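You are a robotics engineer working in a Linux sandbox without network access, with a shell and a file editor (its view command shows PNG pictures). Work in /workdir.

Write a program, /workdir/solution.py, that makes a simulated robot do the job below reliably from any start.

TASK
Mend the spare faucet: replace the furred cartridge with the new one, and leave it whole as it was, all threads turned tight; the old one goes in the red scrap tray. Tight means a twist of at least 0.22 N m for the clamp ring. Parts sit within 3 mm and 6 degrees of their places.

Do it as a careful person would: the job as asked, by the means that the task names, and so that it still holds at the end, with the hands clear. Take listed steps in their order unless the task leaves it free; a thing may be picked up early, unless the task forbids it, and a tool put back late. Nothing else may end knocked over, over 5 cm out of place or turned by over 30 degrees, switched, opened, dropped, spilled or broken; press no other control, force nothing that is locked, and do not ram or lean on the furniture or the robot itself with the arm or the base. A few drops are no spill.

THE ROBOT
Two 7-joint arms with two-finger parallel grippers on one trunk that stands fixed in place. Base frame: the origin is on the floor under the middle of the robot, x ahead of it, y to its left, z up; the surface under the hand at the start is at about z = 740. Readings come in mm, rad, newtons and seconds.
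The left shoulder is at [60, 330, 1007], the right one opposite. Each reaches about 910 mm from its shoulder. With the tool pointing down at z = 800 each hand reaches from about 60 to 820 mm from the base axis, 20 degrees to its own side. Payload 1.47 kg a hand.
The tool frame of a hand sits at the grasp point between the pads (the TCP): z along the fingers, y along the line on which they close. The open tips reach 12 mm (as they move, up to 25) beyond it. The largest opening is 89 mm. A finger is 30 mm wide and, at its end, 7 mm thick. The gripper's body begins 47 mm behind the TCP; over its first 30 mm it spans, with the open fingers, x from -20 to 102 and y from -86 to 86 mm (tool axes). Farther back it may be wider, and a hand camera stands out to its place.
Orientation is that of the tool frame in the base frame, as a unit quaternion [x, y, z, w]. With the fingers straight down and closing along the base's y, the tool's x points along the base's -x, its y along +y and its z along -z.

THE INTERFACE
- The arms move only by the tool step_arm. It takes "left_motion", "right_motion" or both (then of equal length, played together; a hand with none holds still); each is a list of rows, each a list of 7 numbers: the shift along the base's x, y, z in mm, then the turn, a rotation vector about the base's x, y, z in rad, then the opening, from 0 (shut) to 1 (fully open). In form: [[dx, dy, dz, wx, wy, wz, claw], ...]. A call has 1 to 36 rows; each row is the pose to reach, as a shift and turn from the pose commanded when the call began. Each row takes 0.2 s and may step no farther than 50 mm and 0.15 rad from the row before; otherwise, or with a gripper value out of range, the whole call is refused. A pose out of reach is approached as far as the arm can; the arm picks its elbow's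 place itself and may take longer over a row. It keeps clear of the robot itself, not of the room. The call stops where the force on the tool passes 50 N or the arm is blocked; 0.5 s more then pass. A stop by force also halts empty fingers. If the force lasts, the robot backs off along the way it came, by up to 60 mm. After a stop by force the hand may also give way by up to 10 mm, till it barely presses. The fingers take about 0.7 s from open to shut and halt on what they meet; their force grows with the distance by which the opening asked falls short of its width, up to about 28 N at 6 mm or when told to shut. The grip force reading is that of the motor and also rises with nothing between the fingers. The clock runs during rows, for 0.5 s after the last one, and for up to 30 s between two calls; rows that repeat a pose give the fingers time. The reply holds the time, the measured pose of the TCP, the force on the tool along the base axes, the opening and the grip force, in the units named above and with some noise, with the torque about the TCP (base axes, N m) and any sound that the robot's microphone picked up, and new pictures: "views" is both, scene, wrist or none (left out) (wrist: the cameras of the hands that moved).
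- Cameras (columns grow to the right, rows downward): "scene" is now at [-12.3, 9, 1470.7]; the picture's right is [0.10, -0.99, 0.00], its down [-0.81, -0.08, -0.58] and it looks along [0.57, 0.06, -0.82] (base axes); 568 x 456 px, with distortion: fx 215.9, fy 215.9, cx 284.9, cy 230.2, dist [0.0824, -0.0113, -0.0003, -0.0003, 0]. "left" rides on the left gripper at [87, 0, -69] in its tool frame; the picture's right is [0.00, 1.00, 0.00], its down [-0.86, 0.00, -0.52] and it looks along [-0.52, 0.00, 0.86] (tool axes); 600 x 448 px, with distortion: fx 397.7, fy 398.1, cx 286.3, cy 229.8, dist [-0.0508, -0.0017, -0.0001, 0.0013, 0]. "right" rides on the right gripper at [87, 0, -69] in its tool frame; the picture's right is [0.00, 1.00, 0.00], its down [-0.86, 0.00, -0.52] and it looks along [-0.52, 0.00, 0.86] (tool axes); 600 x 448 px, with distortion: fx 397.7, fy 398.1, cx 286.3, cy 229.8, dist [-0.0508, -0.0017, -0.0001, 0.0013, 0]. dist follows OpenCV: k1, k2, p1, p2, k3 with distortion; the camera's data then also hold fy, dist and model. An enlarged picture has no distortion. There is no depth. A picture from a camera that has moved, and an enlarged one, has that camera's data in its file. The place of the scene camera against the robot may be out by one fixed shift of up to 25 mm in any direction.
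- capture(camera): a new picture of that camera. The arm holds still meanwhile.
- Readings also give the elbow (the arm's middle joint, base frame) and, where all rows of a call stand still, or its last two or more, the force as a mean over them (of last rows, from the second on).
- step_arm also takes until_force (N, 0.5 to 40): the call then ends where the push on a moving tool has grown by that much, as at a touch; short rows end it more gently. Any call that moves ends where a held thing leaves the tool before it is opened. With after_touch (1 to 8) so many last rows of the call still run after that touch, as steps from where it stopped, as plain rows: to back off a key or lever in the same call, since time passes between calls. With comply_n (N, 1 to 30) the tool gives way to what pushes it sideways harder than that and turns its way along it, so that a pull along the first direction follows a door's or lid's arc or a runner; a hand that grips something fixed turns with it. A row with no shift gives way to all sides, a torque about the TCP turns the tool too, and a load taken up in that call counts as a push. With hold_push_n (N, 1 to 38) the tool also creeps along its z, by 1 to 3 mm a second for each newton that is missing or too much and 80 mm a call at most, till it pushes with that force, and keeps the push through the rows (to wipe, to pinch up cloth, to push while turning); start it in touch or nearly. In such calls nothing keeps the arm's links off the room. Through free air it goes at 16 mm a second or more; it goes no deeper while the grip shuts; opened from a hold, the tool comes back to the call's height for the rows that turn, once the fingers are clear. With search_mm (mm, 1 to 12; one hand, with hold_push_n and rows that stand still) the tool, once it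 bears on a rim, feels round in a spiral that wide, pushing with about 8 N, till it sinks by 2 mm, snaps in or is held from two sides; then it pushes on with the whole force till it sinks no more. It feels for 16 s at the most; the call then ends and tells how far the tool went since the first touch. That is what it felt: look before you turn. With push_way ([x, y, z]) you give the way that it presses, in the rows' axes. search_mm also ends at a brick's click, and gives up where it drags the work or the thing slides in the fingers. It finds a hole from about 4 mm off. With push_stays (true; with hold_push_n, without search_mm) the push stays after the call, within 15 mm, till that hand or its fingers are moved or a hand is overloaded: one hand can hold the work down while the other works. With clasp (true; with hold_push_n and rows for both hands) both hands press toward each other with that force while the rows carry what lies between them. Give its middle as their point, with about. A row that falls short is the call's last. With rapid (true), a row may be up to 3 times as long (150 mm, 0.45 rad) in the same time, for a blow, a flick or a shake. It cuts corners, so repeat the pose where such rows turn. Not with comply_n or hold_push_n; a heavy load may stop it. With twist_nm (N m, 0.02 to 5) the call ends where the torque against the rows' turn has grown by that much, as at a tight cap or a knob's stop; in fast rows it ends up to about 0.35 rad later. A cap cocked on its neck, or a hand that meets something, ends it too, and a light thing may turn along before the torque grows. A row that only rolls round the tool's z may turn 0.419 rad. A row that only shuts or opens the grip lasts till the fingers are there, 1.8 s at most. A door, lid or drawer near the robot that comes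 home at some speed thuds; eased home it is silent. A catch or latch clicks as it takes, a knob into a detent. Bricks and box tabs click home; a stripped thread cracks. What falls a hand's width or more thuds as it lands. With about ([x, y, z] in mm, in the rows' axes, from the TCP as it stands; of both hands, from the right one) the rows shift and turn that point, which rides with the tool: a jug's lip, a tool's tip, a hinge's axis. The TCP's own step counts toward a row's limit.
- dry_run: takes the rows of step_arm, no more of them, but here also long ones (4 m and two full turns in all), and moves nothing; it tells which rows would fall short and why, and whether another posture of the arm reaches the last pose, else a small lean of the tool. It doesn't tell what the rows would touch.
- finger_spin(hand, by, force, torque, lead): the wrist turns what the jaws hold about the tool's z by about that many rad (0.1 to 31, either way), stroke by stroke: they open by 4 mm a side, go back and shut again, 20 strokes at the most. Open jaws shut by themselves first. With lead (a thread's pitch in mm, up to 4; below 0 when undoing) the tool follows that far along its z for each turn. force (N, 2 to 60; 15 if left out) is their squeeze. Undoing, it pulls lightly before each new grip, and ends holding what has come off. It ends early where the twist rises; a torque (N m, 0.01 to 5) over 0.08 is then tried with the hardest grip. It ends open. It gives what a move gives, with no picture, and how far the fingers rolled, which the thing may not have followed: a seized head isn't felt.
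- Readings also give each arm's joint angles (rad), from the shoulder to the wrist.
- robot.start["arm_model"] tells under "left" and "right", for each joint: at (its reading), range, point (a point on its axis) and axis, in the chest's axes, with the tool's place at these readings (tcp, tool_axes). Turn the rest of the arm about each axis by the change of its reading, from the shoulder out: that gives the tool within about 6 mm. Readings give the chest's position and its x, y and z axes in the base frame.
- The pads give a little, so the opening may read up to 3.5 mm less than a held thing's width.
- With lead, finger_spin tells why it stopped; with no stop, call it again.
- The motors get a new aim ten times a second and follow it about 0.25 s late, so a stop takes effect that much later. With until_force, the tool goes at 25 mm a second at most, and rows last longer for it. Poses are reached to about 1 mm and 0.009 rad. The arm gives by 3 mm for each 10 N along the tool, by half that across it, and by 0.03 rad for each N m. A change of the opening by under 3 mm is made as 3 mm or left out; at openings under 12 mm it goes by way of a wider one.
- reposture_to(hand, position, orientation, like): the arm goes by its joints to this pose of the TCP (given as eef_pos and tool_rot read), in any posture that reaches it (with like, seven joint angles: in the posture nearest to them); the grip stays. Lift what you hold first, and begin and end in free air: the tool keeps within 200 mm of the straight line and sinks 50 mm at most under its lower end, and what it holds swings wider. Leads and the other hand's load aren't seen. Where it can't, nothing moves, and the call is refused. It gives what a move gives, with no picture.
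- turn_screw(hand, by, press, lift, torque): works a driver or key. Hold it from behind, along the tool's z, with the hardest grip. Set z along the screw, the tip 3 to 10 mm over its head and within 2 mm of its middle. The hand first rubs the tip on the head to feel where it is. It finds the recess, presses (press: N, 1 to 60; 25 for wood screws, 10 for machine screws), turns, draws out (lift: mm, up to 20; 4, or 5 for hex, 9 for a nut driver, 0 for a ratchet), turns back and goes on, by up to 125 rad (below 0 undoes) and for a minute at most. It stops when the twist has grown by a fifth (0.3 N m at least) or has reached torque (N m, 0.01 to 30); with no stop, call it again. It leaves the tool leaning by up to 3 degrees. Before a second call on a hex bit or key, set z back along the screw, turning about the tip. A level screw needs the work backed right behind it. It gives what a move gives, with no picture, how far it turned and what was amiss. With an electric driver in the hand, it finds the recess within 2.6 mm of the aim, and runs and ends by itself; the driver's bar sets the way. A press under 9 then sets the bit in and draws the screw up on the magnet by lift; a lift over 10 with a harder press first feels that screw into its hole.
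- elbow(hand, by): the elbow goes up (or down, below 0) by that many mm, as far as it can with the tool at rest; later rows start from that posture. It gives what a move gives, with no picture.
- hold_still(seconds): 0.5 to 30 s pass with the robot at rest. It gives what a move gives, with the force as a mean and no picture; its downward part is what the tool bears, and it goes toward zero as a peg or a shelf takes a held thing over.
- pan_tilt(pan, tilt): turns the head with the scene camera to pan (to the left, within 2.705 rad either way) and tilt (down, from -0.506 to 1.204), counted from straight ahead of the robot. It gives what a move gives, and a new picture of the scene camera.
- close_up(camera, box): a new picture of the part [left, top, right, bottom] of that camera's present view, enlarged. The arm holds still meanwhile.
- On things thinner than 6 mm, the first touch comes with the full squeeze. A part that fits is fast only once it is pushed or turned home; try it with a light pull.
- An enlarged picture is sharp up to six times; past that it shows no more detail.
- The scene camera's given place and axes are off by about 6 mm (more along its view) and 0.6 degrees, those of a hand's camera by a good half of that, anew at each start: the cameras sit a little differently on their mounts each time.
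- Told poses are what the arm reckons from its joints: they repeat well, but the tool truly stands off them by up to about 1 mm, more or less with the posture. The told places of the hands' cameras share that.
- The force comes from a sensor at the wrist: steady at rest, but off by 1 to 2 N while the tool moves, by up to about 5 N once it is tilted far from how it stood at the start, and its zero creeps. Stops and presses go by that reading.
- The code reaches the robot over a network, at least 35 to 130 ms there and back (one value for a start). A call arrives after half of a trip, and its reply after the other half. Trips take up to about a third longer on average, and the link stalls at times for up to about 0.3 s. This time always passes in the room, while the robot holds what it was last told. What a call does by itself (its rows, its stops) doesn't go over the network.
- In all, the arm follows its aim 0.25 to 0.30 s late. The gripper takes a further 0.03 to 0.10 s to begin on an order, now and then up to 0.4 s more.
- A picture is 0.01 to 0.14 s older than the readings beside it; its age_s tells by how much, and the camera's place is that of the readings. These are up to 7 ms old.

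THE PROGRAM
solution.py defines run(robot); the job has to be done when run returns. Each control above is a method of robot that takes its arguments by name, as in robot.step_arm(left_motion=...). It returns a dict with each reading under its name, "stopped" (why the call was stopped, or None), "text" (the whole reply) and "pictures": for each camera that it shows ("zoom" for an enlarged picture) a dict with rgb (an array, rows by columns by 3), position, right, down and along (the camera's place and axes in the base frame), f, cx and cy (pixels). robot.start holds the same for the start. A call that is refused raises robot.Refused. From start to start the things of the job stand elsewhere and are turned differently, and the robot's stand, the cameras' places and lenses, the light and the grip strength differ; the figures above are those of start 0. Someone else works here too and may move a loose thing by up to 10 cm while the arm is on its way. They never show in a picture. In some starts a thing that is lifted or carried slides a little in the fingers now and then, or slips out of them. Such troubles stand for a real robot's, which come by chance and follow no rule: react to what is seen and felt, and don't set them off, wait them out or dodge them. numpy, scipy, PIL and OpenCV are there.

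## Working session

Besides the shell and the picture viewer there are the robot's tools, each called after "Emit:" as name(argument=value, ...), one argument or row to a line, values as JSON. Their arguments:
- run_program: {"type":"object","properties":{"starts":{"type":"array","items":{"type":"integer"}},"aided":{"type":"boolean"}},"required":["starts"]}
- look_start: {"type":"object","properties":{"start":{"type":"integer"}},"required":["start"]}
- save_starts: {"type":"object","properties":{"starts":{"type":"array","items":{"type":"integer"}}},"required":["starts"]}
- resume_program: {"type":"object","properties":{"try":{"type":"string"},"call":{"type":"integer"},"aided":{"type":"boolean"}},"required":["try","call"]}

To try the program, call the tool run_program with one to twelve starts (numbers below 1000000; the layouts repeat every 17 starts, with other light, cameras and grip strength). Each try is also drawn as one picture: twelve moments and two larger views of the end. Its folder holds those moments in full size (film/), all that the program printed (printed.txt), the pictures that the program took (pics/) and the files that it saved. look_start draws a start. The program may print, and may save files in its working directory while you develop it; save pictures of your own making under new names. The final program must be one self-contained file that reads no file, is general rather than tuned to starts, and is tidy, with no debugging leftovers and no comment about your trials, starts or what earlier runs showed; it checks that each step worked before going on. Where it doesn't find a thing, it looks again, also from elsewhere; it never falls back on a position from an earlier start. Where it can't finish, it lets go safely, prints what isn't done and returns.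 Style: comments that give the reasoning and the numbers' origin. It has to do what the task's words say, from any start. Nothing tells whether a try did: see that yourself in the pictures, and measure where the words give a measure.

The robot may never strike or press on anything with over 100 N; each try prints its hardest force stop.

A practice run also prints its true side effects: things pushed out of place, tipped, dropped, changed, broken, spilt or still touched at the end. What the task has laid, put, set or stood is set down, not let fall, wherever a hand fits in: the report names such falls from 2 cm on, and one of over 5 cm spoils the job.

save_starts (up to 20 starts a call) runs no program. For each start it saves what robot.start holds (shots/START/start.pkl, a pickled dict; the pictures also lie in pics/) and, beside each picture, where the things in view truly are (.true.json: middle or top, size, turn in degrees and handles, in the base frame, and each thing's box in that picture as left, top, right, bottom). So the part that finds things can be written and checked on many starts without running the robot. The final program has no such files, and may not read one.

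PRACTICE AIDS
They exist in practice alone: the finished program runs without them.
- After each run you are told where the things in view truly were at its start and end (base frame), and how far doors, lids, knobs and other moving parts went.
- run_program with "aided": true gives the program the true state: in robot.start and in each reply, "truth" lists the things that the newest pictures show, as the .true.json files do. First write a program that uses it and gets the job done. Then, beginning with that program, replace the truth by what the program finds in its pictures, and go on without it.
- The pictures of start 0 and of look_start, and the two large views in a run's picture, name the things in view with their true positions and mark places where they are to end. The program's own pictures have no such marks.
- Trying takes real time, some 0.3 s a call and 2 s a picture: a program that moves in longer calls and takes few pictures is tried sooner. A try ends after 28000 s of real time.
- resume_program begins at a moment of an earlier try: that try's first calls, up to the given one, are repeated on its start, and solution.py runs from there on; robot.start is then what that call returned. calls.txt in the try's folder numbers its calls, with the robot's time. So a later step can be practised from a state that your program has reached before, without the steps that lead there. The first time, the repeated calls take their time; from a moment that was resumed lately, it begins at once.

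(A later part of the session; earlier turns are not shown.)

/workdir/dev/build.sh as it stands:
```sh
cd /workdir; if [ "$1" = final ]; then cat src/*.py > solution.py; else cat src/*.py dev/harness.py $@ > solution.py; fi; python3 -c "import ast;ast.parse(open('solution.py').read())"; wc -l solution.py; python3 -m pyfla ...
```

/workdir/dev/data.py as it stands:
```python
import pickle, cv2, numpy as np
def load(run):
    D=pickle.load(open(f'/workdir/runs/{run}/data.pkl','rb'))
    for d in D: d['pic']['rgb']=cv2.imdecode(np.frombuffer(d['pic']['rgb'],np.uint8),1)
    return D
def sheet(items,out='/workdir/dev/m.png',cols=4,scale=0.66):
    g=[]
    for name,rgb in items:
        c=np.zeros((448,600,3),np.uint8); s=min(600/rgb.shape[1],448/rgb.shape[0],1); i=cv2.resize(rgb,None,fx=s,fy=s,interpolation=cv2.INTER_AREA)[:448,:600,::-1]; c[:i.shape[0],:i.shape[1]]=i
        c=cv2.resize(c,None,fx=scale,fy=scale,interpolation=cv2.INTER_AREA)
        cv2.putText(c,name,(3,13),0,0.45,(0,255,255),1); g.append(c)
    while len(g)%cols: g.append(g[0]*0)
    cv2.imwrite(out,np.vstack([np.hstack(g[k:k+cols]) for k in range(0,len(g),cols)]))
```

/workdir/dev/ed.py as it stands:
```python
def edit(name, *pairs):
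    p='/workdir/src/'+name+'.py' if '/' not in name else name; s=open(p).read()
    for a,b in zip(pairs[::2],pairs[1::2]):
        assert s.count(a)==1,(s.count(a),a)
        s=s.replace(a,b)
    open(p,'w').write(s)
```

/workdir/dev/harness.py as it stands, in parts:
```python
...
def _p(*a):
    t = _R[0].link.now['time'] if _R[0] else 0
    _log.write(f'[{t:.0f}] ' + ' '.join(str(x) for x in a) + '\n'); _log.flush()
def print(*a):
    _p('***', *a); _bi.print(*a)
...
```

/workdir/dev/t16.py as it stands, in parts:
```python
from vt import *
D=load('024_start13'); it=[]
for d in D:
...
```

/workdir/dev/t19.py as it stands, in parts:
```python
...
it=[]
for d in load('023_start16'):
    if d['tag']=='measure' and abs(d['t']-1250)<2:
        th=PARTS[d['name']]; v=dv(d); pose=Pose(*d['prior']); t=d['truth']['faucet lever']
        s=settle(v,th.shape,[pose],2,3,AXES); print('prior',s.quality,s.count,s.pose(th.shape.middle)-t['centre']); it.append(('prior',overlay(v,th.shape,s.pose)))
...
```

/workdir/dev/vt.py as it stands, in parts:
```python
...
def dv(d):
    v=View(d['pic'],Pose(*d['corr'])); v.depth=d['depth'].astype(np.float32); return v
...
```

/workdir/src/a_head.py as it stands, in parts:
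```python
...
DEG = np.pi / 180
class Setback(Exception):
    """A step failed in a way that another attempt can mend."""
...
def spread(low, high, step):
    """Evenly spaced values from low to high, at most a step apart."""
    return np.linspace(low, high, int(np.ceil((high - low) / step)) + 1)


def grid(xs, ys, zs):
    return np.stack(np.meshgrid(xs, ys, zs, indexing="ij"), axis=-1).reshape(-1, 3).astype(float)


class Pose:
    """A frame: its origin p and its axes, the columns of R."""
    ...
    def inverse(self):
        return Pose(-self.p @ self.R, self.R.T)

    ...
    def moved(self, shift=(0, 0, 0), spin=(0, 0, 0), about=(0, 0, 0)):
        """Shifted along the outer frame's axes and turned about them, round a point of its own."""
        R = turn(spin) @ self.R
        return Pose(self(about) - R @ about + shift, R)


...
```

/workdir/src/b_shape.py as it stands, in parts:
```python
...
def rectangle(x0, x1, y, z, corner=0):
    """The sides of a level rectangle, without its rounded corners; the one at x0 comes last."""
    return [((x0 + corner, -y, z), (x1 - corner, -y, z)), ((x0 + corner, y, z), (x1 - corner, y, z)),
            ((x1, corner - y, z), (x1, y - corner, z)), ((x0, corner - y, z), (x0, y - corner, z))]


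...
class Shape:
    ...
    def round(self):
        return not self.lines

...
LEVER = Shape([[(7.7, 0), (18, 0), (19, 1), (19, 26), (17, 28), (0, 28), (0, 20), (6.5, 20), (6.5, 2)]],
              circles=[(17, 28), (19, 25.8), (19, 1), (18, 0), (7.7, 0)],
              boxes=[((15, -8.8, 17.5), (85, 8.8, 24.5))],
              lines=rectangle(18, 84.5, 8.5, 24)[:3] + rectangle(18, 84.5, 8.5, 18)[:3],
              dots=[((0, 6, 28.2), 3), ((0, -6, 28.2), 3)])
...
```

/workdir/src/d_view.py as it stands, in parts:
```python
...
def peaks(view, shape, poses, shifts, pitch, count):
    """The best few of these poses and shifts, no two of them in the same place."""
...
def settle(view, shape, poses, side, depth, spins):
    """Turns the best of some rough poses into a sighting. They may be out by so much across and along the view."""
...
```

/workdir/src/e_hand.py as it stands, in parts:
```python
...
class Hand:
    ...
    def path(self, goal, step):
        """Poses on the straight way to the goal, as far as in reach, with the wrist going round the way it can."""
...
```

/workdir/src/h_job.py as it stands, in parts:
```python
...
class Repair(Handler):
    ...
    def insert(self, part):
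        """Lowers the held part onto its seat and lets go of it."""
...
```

View /workdir/dev/m.png

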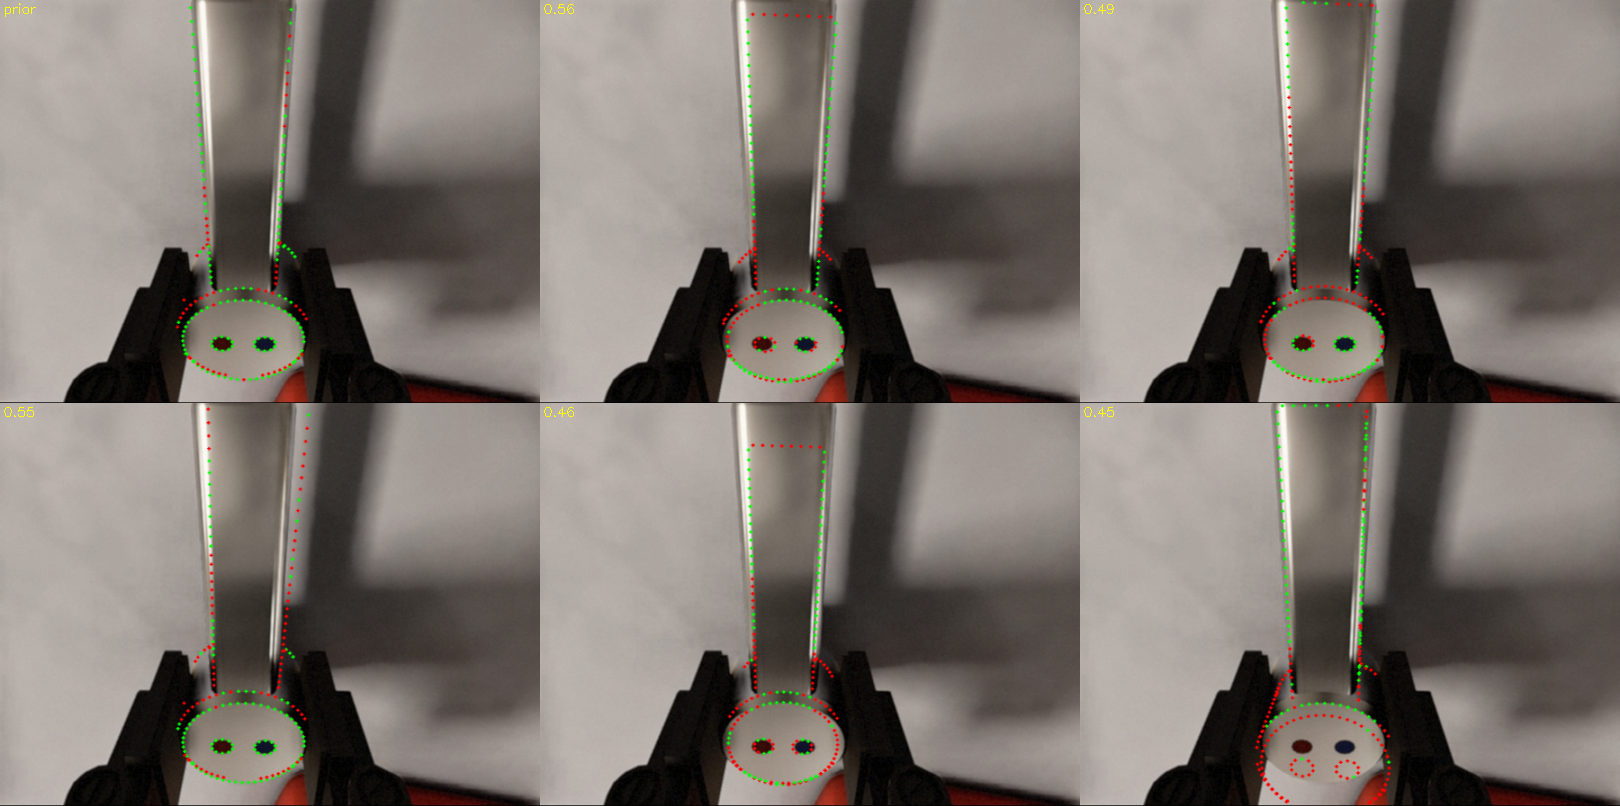

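```bash
cd /workdir; cat > dev/t20.py <<'E'
from vt import *
import copy, dataclasses
V=[]
for r in ['023_start16','023_start7','024_start13','024_start9','024_start11','024_start14','021_start4']:
    k=0
    for d in load(r):
        t=d['truth'].get('faucet lever')
        if d['name']=='lever' and d['tag'] in('measure','confirm') and t and np.linalg.norm(Pose(*d['prior'])(LEVER.middle)-t['centre'])<4:
            k+=1
            if k<=6 or d['t']>1240: V.append((d,dv(d),t))
def variant(lines): return dataclasses.replace(LEVER,lines=lines)
R=rectangle
for name,sh in {'now':LEVER,
   '6.0':variant(R(18,84.5,8.5,24)[:3]+R(18,84.5,8.5,18)[:3]+R(18,84,6.0,24.5)[:2]),
   '6.5':variant(R(18,84.5,8.5,24)[:3]+R(18,84.5,8.5,18)[:3]+R(18,84,6.5,24.5)[:2]),
   '7':variant(R(18,84.5,8.5,24)[:3]+R(18,84.5,8.5,18)[:3]+R(18,84,7,24.5)[:2]),
   'b':variant(R(18,84.5,8.8,22.5)[:3]+R(18,84.5,8.8,19.5)[:3]+R(18,84,6.5,24.5)[:2])}.items():
    Q=[];E=[];bad=0
    for n,(d,v,t) in enumerate(V):
        pose=Pose(*d['prior']); s=settle(v,sh,[pose],2,3,AXES); Q.append(s.quality); E.append([*(s.pose(sh.middle)-t['centre']),s.pose.tilt/DEG-t['tilt']])
        if d['tag']=='measure':
            tool=Pose(*d['tool']); pads=(tool.inverse@pose).inverse(15*Z); pose=pose.moved(tool.R@(3,0,-5),spin=tool.R@(0,6*DEG,0),about=pads)
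            poses = [pose.moved(spin=tool.R @ (0, tip, roll), about=pads) for tip in spread(-24, 24, 4) * DEG for roll in spread(-9, 9, 3) * DEG]
            shifts = grid(spread(-12, 12, 2), (-1, 1), spread(-6, 22, 2)) @ tool.R.T
            b=max((settle(v,sh,[g],2,3,AXES) for g in peaks(v,sh,poses,shifts,2,5)),key=lambda s:s.weight)
            bad+=np.linalg.norm(b.pose(sh.middle)-s.pose(sh.middle))>1
    print(name,len(V),'q',np.mean(Q).round(2),np.min(Q).round(2),'err',np.mean(E,0),np.std(E,0),'bad',bad,flush=True)
E
cd dev; python3 t20.py
```

```text
now 42 q 0.72 0.6 err [0.   0.06 0.34 0.22] [0.51 0.84 0.49 0.29] bad 5
6.0 42 q 0.63 0.55 err [0.04 0.04 0.36 0.22] [0.69 0.86 0.46 0.3 ] bad 5
6.5 42 q 0.68 0.58 err [0.09 0.05 0.37 0.22] [0.52 0.86 0.49 0.28] bad 2
7 42 q 0.69 0.57 err [0.06 0.07 0.32 0.23] [0.49 0.82 0.51 0.28] bad 0
b 42 q 0.68 0.59 err [0.07 0.06 0.35 0.23] [0.49 0.84 0.51 0.27] bad 1
```

```bash
cd /workdir; cat > /tmp/p4.py <<'E'
import sys; sys.path.insert(0,'dev')
from ed import edit
edit('b_shape','''rectangle(18, 84.5, 8.5, 18)[:3],''','''rectangle(18, 84.5, 8.5, 18)[:3]
              + rectangle(18, 84, 7, 24.5)[:2],  # the arm's edges are rounded, so its flat top shows too''')
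E
python3 /tmp/p4.py; cat > dev/inj.py <<'E'


# ---- development only: lets parts fall in mid-carry, to practise the recovery
_play = Hand.play
_rng = [None]; _drops = {}
def _inj(self, steps, **options):
    steps = np.array(steps, float)
    if _rng[0] is None: _rng[0] = np.random.default_rng(int(abs(self.link.robot.start['right_eef_pos'][0]) * 1000) + SEED)
    g = _rng[0]
    part = self.part
    if part and not options and np.linalg.norm(steps[-1, :3]) > 30 and sum(_drops.values()) < MAXD and _drops.get(part.name, 0) < 2 and part.name in WHICH and g.random() < PROB:
        k = int(g.integers(0, len(steps)))
        rows = [[*map(float, s), self.claw if i < k else min((self.opening + 14) / 89, 1)] for i, s in enumerate(steps[:k + 2])]
        self.link('step_arm', **{self.side + '_motion': rows})
        self.link('step_arm', **{self.side + '_motion': [[0, 0, 0, 0, 0, 0, 0.0]] * 3})
        _drops[part.name] = _drops.get(part.name, 0) + 1
        if self.opening < 2:
            self.part = None; part.spot = (self.pose @ self.held)(part.shape.middle)
            raise Setback(f"INJECTED drop of the {part.name} at {self.pose.p}")
        _p('injection caught it again'); return False
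    return _play(self, steps, **options)
Hand.play = _inj
SEED, MAXD, PROB = 1, 6, 0.25
WHICH = ('lever', 'dome cover', 'clamp ring', 'furred cartridge', 'new cartridge')
E
bash dev/build.sh dev/inj.py
```

```text
1515 solution.py
```

Emit:
run_program(
  starts=[0,1,2,3],
  aided=true,
)

```text
start 0: the program ran to its end; ended at 973 s after 537 calls; force stops 0; side effects: none; picture: runs/025_start0/film.png
truly, at the start (base frame, mm): spare faucet middle [504.0, -70.0, 790.0], turned -104.0 degrees; new cartridge middle [416.0, -246.0, 783.0], turned -85.0 degrees; dome cover middle [513.0, -36.0, 844.0], turned -104.0 degrees; faucet lever middle [504.0, -68.0, 878.0], turned -104.0 degrees; scrap tray top [521.0, 313.0, 744.0], turned -81.0 degrees; red scrap tray middle [521.0, 313.0, 755.0], turned -81.0 degrees; white parts tray middle [429.0, -285.0, 747.0], turned -85.0 degrees; faucet leaflet middle [777.0, 7.0, 873.0], turned -81.0 degrees
truly, at the end (base frame, mm): spare faucet middle [504.0, -70.0, 790.0], turned -104.0 degrees; dome cover middle [513.0, -36.0, 844.0], turned -105.0 degrees; faucet lever middle [505.0, -68.0, 878.0], turned -104.0 degrees; furred cartridge middle [519.0, 315.0, 783.0], turned -101.0 degrees; scrap tray top [521.0, 313.0, 744.0], turned -81.0 degrees; white parts tray middle [429.0, -285.0, 747.0], turned -85.0 degrees; red scrap tray middle [521.0, 313.0, 755.0], turned -81.0 degrees
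Setback: INJECTED drop of the furred cartridge at [439.8 219.3 853. ]
Setback: INJECTED drop of the new cartridge at [512.8 -35.5 923.8]
Setback: INJECTED drop of the new cartridge at [ 595.2 -258.5  867.7]
Setback: the fingers shut to 0 mm instead of 47
Setback: INJECTED drop of the clamp ring at [346.1 -37.1 921.2]
Setback: INJECTED drop of the clamp ring at [350.8 -37.8 863.3]

start 1: the program ran to its end; ended at 2118 s after 806 calls; force stops 0; side effects: spare lever on the floor; picture: runs/025_start1/film.png
truly, at the start (base frame, mm): spare faucet middle [538.0, -4.0, 790.0], turned -65.0 degrees; new cartridge middle [538.0, -235.0, 783.0], turned -128.0 degrees; dome cover middle [523.0, 27.0, 844.0], turned -65.0 degrees; faucet lever middle [537.0, -3.0, 878.0], turned -65.0 degrees; scrap tray top [524.0, 364.0, 744.0], turned -83.0 degrees; white parts tray middle [521.0, -273.0, 747.0], turned -128.0 degrees
truly, at the end (base frame, mm): spare faucet middle [538.0, -4.0, 790.0], turned -65.0 degrees; new cartridge middle [538.0, -235.0, 783.0], turned -128.0 degrees; dome cover middle [523.0, 27.0, 844.0], turned -65.0 degrees; faucet lever middle [637.0, 676.0, 15.0], turned 2.0 degrees; furred cartridge middle [523.0, 27.0, 845.0], turned -65.0 degrees; scrap tray top [524.0, 364.0, 744.0], turned -83.0 degrees; red scrap tray middle [524.0, 364.0, 755.0], turned -83.0 degrees; white parts tray middle [521.0, -273.0, 747.0], turned -128.0 degrees
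Setback: INJECTED drop of the lever at [467.  133.2 930.7]
Setback: the lever is nowhere to be seen
Setback: the lever is nowhere to be seen
Setback: the lever is nowhere to be seen
Setback: the lever is nowhere to be seen
Setback: the lever is nowhere to be seen
Setback: the lever is nowhere to be seen
Not done: take off the lever; take off the dome cover; take off the clamp ring; take off the furred cartridge; put the furred cartridge in the scrap tray; fit the new cartridge; fit the clamp ring; fit the dome cover; fit the lever; see that the furred cartridge is still in the tray; take the hands away

start 2: the program ran to its end; ended at 1406 s after 684 calls; force stops 0; side effects: none; picture: runs/025_start2/film.png
truly, at the start (base frame, mm): spare faucet middle [630.0, -94.0, 790.0], turned -91.0 degrees; new cartridge middle [593.0, -342.0, 783.0], turned -105.0 degrees; dome cover middle [631.0, -59.0, 844.0], turned -91.0 degrees; faucet lever middle [630.0, -92.0, 878.0], turned -91.0 degrees; scrap tray top [681.0, 249.0, 744.0], turned -90.0 degrees
truly, at the end (base frame, mm): spare faucet middle [630.0, -94.0, 790.0], turned -91.0 degrees; new cartridge middle [593.0, -342.0, 783.0], turned -105.0 degrees; dome cover middle [631.0, -59.0, 845.0], turned -91.0 degrees; faucet lever middle [539.0, 90.0, 754.0], turned -91.0 degrees; furred cartridge middle [631.0, -59.0, 845.0], turned -91.0 degrees; scrap tray top [681.0, 249.0, 744.0], turned -90.0 degrees; white parts tray middle [592.0, -383.0, 747.0], turned -105.0 degrees
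Setback: INJECTED drop of the dome cover at [631.7 -59.6 928.7]
Setback: the clamp ring is nowhere to be seen
Setback: the clamp ring is nowhere to be seen
Setback: the clamp ring is nowhere to be seen
Setback: the clamp ring is nowhere to be seen
Setback: the clamp ring is nowhere to be seen
Setback: the clamp ring is nowhere to be seen
Setback: the clamp ring is nowhere to be seen
Not done: take off the clamp ring; take off the furred cartridge; put the furred cartridge in the scrap tray; fit the new cartridge; fit the clamp ring; fit the dome cover; fit the lever; see that the furred cartridge is still in the tray; take the hands away

start 3: the program ran to its end; ended at 1710 s after 765 calls; force stops 0; side effects: none; picture: runs/025_start3/film.png
truly, at the start (base frame, mm): spare faucet middle [584.0, -50.0, 790.0], turned -81.0 degrees; new cartridge middle [574.0, -242.0, 783.0], turned -76.0 degrees; dome cover middle [578.0, -15.0, 844.0], turned -81.0 degrees; faucet lever middle [583.0, -48.0, 878.0], turned -81.0 degrees; scrap tray top [573.0, 315.0, 744.0], turned -83.0 degrees; red scrap tray middle [573.0, 315.0, 755.0], turned -83.0 degrees; white parts tray middle [593.0, -279.0, 747.0], turned -76.0 degrees
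truly, at the end (base frame, mm): spare faucet middle [584.0, -50.0, 790.0], turned -81.0 degrees; new cartridge middle [574.0, -242.0, 783.0], turned -76.0 degrees; clamp ring middle [578.0, -15.0, 838.0], turned -81.0 degrees; dome cover middle [574.0, 3.0, 871.0], turned -77.0 degrees; faucet lever middle [460.0, 110.0, 754.0], turned -91.0 degrees; scrap tray top [573.0, 315.0, 744.0], turned -83.0 degrees; red scrap tray middle [573.0, 315.0, 755.0], turned -83.0 degrees
Setback: INJECTED drop of the dome cover at [570.4  47.7 929.3]
Setback: the faucet is nowhere to be seen
Setback: the faucet is nowhere to be seen
Setback: the faucet is nowhere to be seen
Setback: the faucet is nowhere to be seen
Setback: the faucet is nowhere to be seen
Setback: the faucet is nowhere to be seen
Setback: the faucet is nowhere to be seen
Not done: take off the clamp ring; take off the furred cartridge; put the furred cartridge in the scrap tray; fit the new cartridge; fit the clamp ring; fit the dome cover; fit the lever; see that the furred cartridge is still in the tray; take the hands away
```

```bash
cd /workdir; for s in 1 2 3; do echo == $s; grep -n -B6 -A14 "INJECTED" runs/025_start$s/log.txt | cut -c1-190; done; echo == 0;  awk -F'[][]' '$2>290' runs/025_start0/log.txt | grep -v "confirm faucet" | cut -c1-170
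```

```text
== 1
10-[98] confirm faucet True [523.4  27.8 739.8] err [ 0.1  0.  -0.2] tilt 0.0/0 yaw -0.2 q [0.4 0.4 0.3] 0.48/1111 cpu 0.5
11-[100] confirm lever True [523.9  28.4 864.4] err [0.3 1.3 0.5] tilt 0.3/0 yaw -0.8 q [0.4 0.4 0.3] 0.73/479 cpu 0.2
12-[107] grip right lever at [522.7  28.3 891.4] hd -66 lean 0 w 37.5 spare 22 cpu 0.0
13-[109]     step_arm ['heard: pop']
14-[112]     step_arm ['heard: thud']
15-[114]     step_arm ['heard: thud, thud']
16:[114] *** Setback: INJECTED drop of the lever at [467.  133.2 930.7]
17-[136] confirm faucet True [523.7  27.7 740.8] err [ 0.3 -0.1  0.8] tilt 0.0/0 yaw -0.2 q [0.5 0.4 0.2] 0.50/975 cpu 0.4
18-[138] search lever at [473.6 100.5] 0 False  0.17/278!c0.01 cpu 7.3
19-[152] search lever at [473.6 100.5] 3 False  0.27/338!c0.14 cpu 6.9
20-[175] search lever at [663.1  16.4] 0 True err [ 123.9 -620.2  767.7] tilt 94.9/89 yaw 92.5 0.25/332!c0.04 0.43/490 cpu 7.6
21-[193] confirm lever False   q [-0.  -0.6 -0.3] 0.35/479!c0.00 cpu 0.2
22-[202] search lever at [411.7 -26.3] 0 False  0.28/397!c0.00 0.24/487!c0.01 cpu 7.5
23-[215] search lever at [600. 100.] 3 True err [-116.1 -612.7  760.6] tilt 66.2/89 yaw 28.7 0.42/159 cpu 6.1
24-[229] confirm lever False   q [0.3 0.6 0.5] 0.11/446!c0.09 cpu 0.1
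25-[236] search lever at [600. -50.] 3 False  0.28/215!c0.09 0.32/370!c0.02 0.19/269!c0.00 cpu 6.7
26-[255] search lever at [750. 250.] 3 True err [  92.3 -521.2  743.2] tilt 97.2/89 yaw 103.7 0.42/501 cpu 5.2
27-[268] confirm lever False   q [ 0.3 -0.7 -0.6] 0.23/448!c0.00 cpu 0.1
28-[275] search lever at [600. 250.] 3 False  cpu 4.5
29-[293] search lever at [ 750. -200.] 3 False  cpu 4.7
30-[299] search lever at [ 600. -200.] 3 False  0.21/388!c0.00 cpu 5.0
== 2
14-[116] measure lever True tcp-in-part [ 0.7 -0.4 26.5] lean 0.5 err [1.3 0.2 0. ] tilt 0.5/0 yaw 0.8 0.60/299 0.60/299 cpu 1.1
15-[124] set_down right at [539.8 122.4 796.9] cpu 1.2
16-[131] confirm faucet True [631.8 -59.6 739.6] err [ 1.2 -0.6 -0.4] tilt 0.0/0 yaw -0.1 q [0.3 0.6 0.2] 0.68/958 cpu 0.4
17-[133] confirm dome cover True [631.9 -59.5 829. ] err [ 0.9 -0.4  0.5] tilt 0.2/0 q [0.3 0.6 0.2] 0.81/197 cpu 0.1
18-[142] grip right dome cover at [631.5 -58.5 854. ] hd -90 lean 0 w 54.4 spare 22 cpu 0.1
19-[144]     step_arm ['heard: pop']
20:[148] *** Setback: INJECTED drop of the dome cover at [631.7 -59.6 928.7]
21-[169] confirm faucet True [631.9 -59.6 740.1] err [ 1.3 -0.6  0.1] tilt 0.0/0 yaw -0.0 q [0.3 0.6 0.2] 0.57/977 cpu 0.4
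22-[171] search dome cover at [632.1 -60.5] 0 False  cpu 0.2
23-[177] search dome cover at [632.1 -60.5] 3 False  cpu 0.2
24-[194] search dome cover at [550.5  91.7] 0 True err [-95.5 141.9 -63.5] tilt 97.5/0 0.39/302 cpu 0.9
25-[196] confirm dome cover True [548.8  80.7 775.8] err [-97.5 138.7 -71.6] tilt 98.7/0 q [0.5 0.6 0.3] 0.49/250 0.50/279 cpu 0.2
26-[199] confirm faucet True [632.3 -59.9 739.9] err [ 1.6 -0.9 -0.1] tilt 0.0/0 yaw -0.1 q [0.3 0.6 0.2] 0.58/977 cpu 0.3
27-[201] confirm clamp ring False   q [0.3 0.6 0.2] 0.46/143!c0.00 cpu 0.1
28-[202] confirm faucet True [631.9 -59.5 739.9] err [ 1.3 -0.4 -0.1] tilt 0.0/0 yaw -0.0 q [0.3 0.6 0.2] 0.54/1045 cpu 0.3
29-[204] search clamp ring at [632.3 -59.9] 0 False  cpu 0.1
30-[210] search clamp ring at [632.3 -59.9] 3 False  cpu 0.1
31-[227] search clamp ring at [756. -76.] 0 False  cpu 0.4
32-[229] search clamp ring at [600. -50.] 0 False  cpu 0.3
33-[231] search clamp ring at [ 600. -200.] 0 False  cpu 0.4
34-[234] search clamp ring at [600. 100.] 0 False  cpu 0.4
== 3
14-[116] measure lever True tcp-in-part [-0.1  0.5 26.7] lean 0.2 err [0.3 0.2 0.4] tilt 0.6/0 yaw 1.7 0.70/298 0.70/298 cpu 1.1
15-[124] set_down right at [459.9 143.4 798. ] cpu 1.2
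16-[130] confirm faucet True [578.1 -14.6 740.8] err [-0.3  0.8  0.8] tilt 0.0/0 yaw 0.2 q [0.3 0.5 0.3] 0.70/962 cpu 0.4
17-[132] confirm dome cover True [578.1 -14.6 829. ] err [0.1 0.4 0.5] tilt 0.2/0 q [0.3 0.5 0.3] 0.89/188 cpu 0.1
18-[141] grip right dome cover at [578.1 -14.6 853.6] hd -90 lean 0 w 53.6 spare 22 cpu 0.1
19-[143]     step_arm ['heard: pop']
20:[148] *** Setback: INJECTED drop of the dome cover at [570.4  47.7 929.3]
21-[170] confirm faucet True [578.4 -14.5 740.4] err [-0.1  0.9  0.4] tilt 0.0/0 yaw 0.1 q [0.4 0.5 0.2] 0.46/959 cpu 0.4
22-[172] search dome cover at [570.4  47.7] 0 False  cpu 0.8
23-[179] search dome cover at [570.4  47.7] 3 False  0.29/60!c0.00 0.29/116!c0.02 cpu 1.5
24-[197] search dome cover at [698.2 -23.9] 0 True err [  8.2 -14.5 -99.7] tilt 156.5/49 0.40/106 cpu 1.0
25-[201] confirm dome cover True [579.6  -2.7 790.2] err [  1.1 -11.2 -94.6] tilt 152.9/49 q [0.5 0.6 0.1] 0.42/155 0.42/147 cpu 0.2
26-[203] confirm faucet True [578.4 -14.4 740.5] err [-0.2  1.   0.5] tilt 0.0/0 yaw -0.0 q [0.5 0.5 0.1] 0.41/813 cpu 0.3
27-[205] confirm clamp ring False   q [0.5 0.5 0.1] 0.38/209!c0.25 cpu 0.1
28-[206] confirm faucet False   q [0.5 0.5 0.1] 0.25/934!c0.15 cpu 0.3
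29-[208] search faucet at [583.8 -49. ] 0 False  0.25/1235!c0.05 cpu 1.9
30-[217] search faucet at [583.8 -49. ] 3 True err [-1.1  0.8 -2.3] tilt 0.0/0 yaw 0.2 0.50/1056 cpu 1.9
31-[225] confirm faucet False   q [0.5 0.5 0.1] 0.20/934!c0.16 cpu 0.3
32-[242] search faucet at [1038. -280.] 0 False  cpu 0.4
33-[243] search faucet at [ 838. -160.] 0 False  cpu 0.8
34-[251] search faucet at [1046.   40.] 0 False  cpu 0.4
== 0
[292] confirm scrap tray True [520.  314.2 735.8] err [-1.   1.2 -4.2] yaw 0.0 q [ 0.2  0.1 -0.1] 0.93/326 cpu 0.1
[298] confirm furred cartridge True [371.9 139.3 739. ] err [-0.1 -1.  -1. ] tilt 0.4/0 q [ 0.4 -0.2  0.2] 0.75/360 cpu 0.1
[299] confirm furred cartridge True [372.  139.5 739.5] err [ 0.  -0.8 -0.5] tilt 0.4/0 q [ 0.4 -0.2  0.2] 0.75/360 cpu 0.1
[304] grip left furred cartridge at [371.7 139.3 803.1] hd 90 lean 0 w 24.8 spare 22 cpu 0.1
[309] injection caught it again
[314] *** Setback: INJECTED drop of the furred cartridge at [439.8 219.3 853. ]
[335] confirm scrap tray True [519.8 314.3 735.2] err [-1.2  1.3 -4.8] yaw -0.0 q [ 0.2  0.1 -0.2] 0.93/326 cpu 0.1
[357] search furred cartridge at [440.  219.1] 0 True err [ 0.6 -0.1 -1.4] tilt 0.3/0 0.71/367 cpu 0.8
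[359] confirm furred cartridge True [409.6 186.8 739. ] err [ 0.7 -0.4 -1. ] tilt 0.2/0 q [ 0.3 -0.2  0.1] 0.72/362 cpu 0.1
[361] confirm furred cartridge True [409.8 186.7 738.9] err [ 0.8 -0.4 -1.1] tilt 0.2/0 q [ 0.3 -0.2  0.1] 0.71/362 cpu 0.1
[366] grip left furred cartridge at [410.6 186.2 802. ] hd 90 lean 0 w 24.5 spare 22 cpu 0.1
[372] measure furred cartridge True tcp-in-part [-1.   0.2 62.7] lean 1.2 err [ 0.7 -1.5 -0.6] tilt 0.9/0 0.74/231 0.74/231 cpu 0.2
[381] set_down left at [518.5 315.  836. ] cpu 0.3
[386] confirm scrap tray True [519.9 314.1 735.7] err [-1.1  1.1 -4.3] yaw 0.0 q [ 0.1  0.1 -0.1] 0.92/326 cpu 0.2
[387] confirm furred cartridge True [519.3 314.2 743.4] err [ 0.3 -1.  -0.6] tilt 0.3/0 q [ 0.1  0.1 -0.1] 0.71/362 cpu 0.1
[395] confirm new cartridge True [ 415.7 -245.5  744.2] err [-0.3  0.9  0.2] tilt 0.6/0 q [ 0.5 -0.2 -0.3] 0.77/362 cpu 0.1
[400] grip right new cartridge at [ 416.2 -245.   807.1] hd -90 lean 0 w 24.8 spare 22 cpu 0.1
[413] *** Setback: INJECTED drop of the new cartridge at [512.8 -35.5 923.8]
[438] search new cartridge at [512.3 -35.3] 0 False  cpu 0.2
[444] search new cartridge at [512.3 -35.3] 3 False  cpu 0.2
[460] search new cartridge at [ 606.1 -260. ] 0 True err [0.3 0.8 1.8] tilt 90.3/90 0.57/341 cpu 1.0
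[462] confirm new cartridge True [ 609.7 -266.9  757.7] err [-0.8  0.3 -0.4] tilt 90.1/90 q [ 0.2  0.3 -0.1] 0.65/346 cpu 0.1
[474] grip right new cartridge at [ 595.2 -259.   774.3] hd -207 lean 0 w 34.6 spare 22 cpu 0.0
[478] measure new cartridge True tcp-in-part [-16.6  -0.8  17.5] lean 89.6 err [ 0.2  0.9 -0.2] tilt 89.8/90 0.68/189 0.68/189 cpu 0.2
[482] *** Setback: INJECTED drop of the new cartridge at [ 595.2 -258.5  867.7]
[511] search new cartridge at [ 576.3 -248. ] 0 True err [-0.3  1.3  1. ] tilt 90.7/90 0.55/347 cpu 0.8
[513] confirm new cartridge True [ 610.4 -264.5  757.9] err [-0.9  1.2 -0.2] tilt 90.2/90 q [0.1 0.3 0.1] 0.66/347 cpu 0.1
[524] grip right new cartridge at [ 595.7 -257.4  774.4] hd -205 lean 0 w 34.3 spare 11.0 cpu 0.0
[528] measure new cartridge True tcp-in-part [-16.7  -1.9  17.6] lean 89.3 err [0.2 0.8 0.2] tilt 89.7/90 0.66/188 0.66/188 cpu 0.2
[536] measure new cartridge True tcp-in-part [-16.7  -2.3  17.7] lean 89.4 err [-0.6  0.6  0.7] tilt 89.8/90 0.66/187 0.66/187 cpu 0.2
[556] hand_over True cpu 0.7
[571] measure new cartridge True tcp-in-part [-0.1  0.8 65.3] lean 0.5 err [-0.2 -1.4 -0.3] tilt 0.2/1 0.76/243 0.76/243 cpu 0.2
[578] set_down left at [339.2 -89.6 835.5] cpu 0.3
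[591] confirm new cartridge True [340.1 -89.4 741.1] err [-0.   0.   1.1] tilt 0.6/0 q [ 0.3 -0.2  0.4] 0.76/360 cpu 0.1
[598] grip right new cartridge at [340.3 -88.7 804. ] hd -60 lean 0 w 24.5 spare 22 cpu 0.1
[607] measure new cartridge True tcp-in-part [ 0.5 -0.7 63.2] lean 0.7 err [-0.2  0.5  0.6] tilt 0.4/1 0.67/230 0.67/230 cpu 0.2
[616] insert new cartridge off seat [-0.2  0.   1.2] cpu 0.5
[621] confirm new cartridge True [512.7 -34.4 807.4] err [-0.5  1.7  1.4] tilt 0.3/0 q [0.3 0.3 0.3] 0.75/291 cpu 0.1
[621] inspect new cartridge off [-0.9 -0.1  1.7] tilt 0.3 yaw 0.0 cpu 0.1
[624] confirm clamp ring True [369.7  50.1 740.8] err [-1.2  1.1  0.8] tilt 0.7/0 q [0.5 0.3 0.4] 0.70/269 cpu 0.1
[633] *** Setback: the fingers shut to 0 mm instead of 47
[658] confirm clamp ring False   q [0.5 0.3 0.4] 0.14/266!c0.00 cpu 0.1
[664] search clamp ring at [369.8  50.1] 0 True err [-0.6  0.9  1. ] tilt 0.3/0 0.73/272 cpu 1.1
[669] confirm clamp ring True [346.1 -37.1 740.4] err [-0.8  1.9  0.4] tilt 0.1/0 q [0.4 0.1 0.4] 0.70/269 cpu 0.1
[677] grip right clamp ring at [346.  -36.8 766. ] hd -75 lean 0 w 47.2 spare 22 cpu 0.1
[686] *** Setback: INJECTED drop of the clamp ring at [346.1 -37.1 921.2]
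[711] search clamp ring at [346.3 -37.4] 0 True err [-0.4 -0.4 -0.2] tilt 0.8/0 0.70/257 cpu 0.9
[713] confirm clamp ring True [350.6 -37.8 741.4] err [-0.4  1.2  1.4] tilt 0.5/0 q [0.5 0.1 0.3] 0.69/268 cpu 0.1
[722] grip right clamp ring at [350.8 -37.9 766.7] hd -60 lean 0 w 46.5 spare 22 cpu 0.1
[730] *** Setback: INJECTED drop of the clamp ring at [350.8 -37.8 863.3]
[754] search clamp ring at [350.6 -37.6] 0 True err [-0.2  0.3 -0.2] tilt 1.1/0 0.69/254 cpu 1.0
[756] confirm clamp ring True [345.1 -41.  740.2] err [-0.8  1.2  0.2] tilt 1.2/0 q [0.5 0.1 0.3] 0.65/268 cpu 0.1
[766] grip right clamp ring at [344.9 -40.8 765.6] hd -90 lean 0 w 45.8 spare 22 cpu 0.1
[776] measure clamp ring True tcp-in-part [ 0.5 -0.8 29.9] lean 1.6 err [-0.2  1.5  1. ] tilt 0.9/1 0.60/222 0.60/222 cpu 0.2
[788] insert clamp ring off seat [-0.4  0.1  5. ] cpu 0.5
[851] tighten wrist -0.552 cpu 0.0
[856] confirm clamp ring True [511.7 -34.8 830.7] err [-1.2  1.2  0.7] tilt 0.8/0 q [0.4 0.3 0.2] 0.66/166 cpu 0.1
[856] inspect clamp ring off [-0.2 -0.2  0.8] tilt 0.8 yaw 0.0 cpu 0.1
[861] confirm dome cover True [540.9 129.8 740.6] err [-0.2  0.8  1.1] tilt 0.3/0 q [0.6 0.8 0.2] 0.75/262 cpu 0.1
[872] grip right dome cover at [541.8 130.6 766.1] hd -90 lean 0 w 52.5 spare 22 cpu 0.1
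[883] measure dome cover True tcp-in-part [-0.1  0.4 25.6] lean 0.7 err [-0.3  1.7  0.3] tilt 0.4/1 0.67/228 0.67/228 cpu 0.2
[895] insert dome cover off seat [-0.4 -0.3  2. ] cpu 0.6
[902]     step_arm ['heard: snap']
[904] press dome cover [512.8 -36.  886.1] cpu 0.0
[908] confirm dome cover True [512.3 -34.9 828.6] err [-0.8  1.2  0.1] tilt 0.4/0 q [0.3 0.3 0.3] 0.82/197 cpu 0.1
[908] inspect dome cover off [-0.5 -0.3  0.6] tilt 0.4 yaw 0.0 cpu 0.1
[913] confirm lever True [450.2 162.9 740.2] err [-0.8  1.   0.4] tilt 0.5/0 yaw -1.0 q [0.6 0.6 0.3] 0.69/435 cpu 0.2
[922] grip right lever at [449.9 162.9 767.1] hd -90 lean 0 w 37.4 spare 22 cpu 0.0
[934] measure lever True tcp-in-part [ 0.2  0.4 26.4] lean 0.4 err [-1.2  1.5  0. ] tilt 0.6/1 yaw -1.2 0.64/266 0.64/266 cpu 1.0
[942] insert lever off seat [-0.6  0.2  1.8] cpu 1.3
[950]     step_arm ['heard: snap']
[954] press lever [512.  -34.  976.5] cpu 0.0
[958] confirm lever True [512.6 -35.3 864.1] err [-0.6  0.7  0.2] tilt 0.2/0 yaw -0.3 q [0.3 0.2 0.3] 0.73/478 cpu 0.2
[958] inspect lever off [ 0.2  0.2 -0.1] tilt 0.2 yaw 0.4 cpu 0.2
[968] confirm scrap tray True [520.  314.  735.8] err [-1.   1.  -4.2] yaw 0.0 q [ 0.5  0.1 -0.5] 0.94/326 cpu 0.2
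[970] confirm furred cartridge True [519.4 314.2 743.1] err [ 0.5 -1.  -0.9] tilt 0.3/0 q [ 0.5  0.1 -0.5] 0.73/363 cpu 0.1
[973] END cpu 70.935811933
```

```bash
cd /workdir/dev; cat > t21.py <<'E'
from vt import *
it=[]
for r,t0,n in (('025_start2',150,8),('025_start3',140,8)):
    D=[d for d in load(r) if d['t']>t0][:n]
    it+=[(f"{r[-1]} {d['name']} {d['tag']} {d['t']:.0f}",d['pic']['rgb']) for d in D]
sheet(it,cols=4,scale=0.7)
E
python3 t21.py
```

```text
(no output)
```

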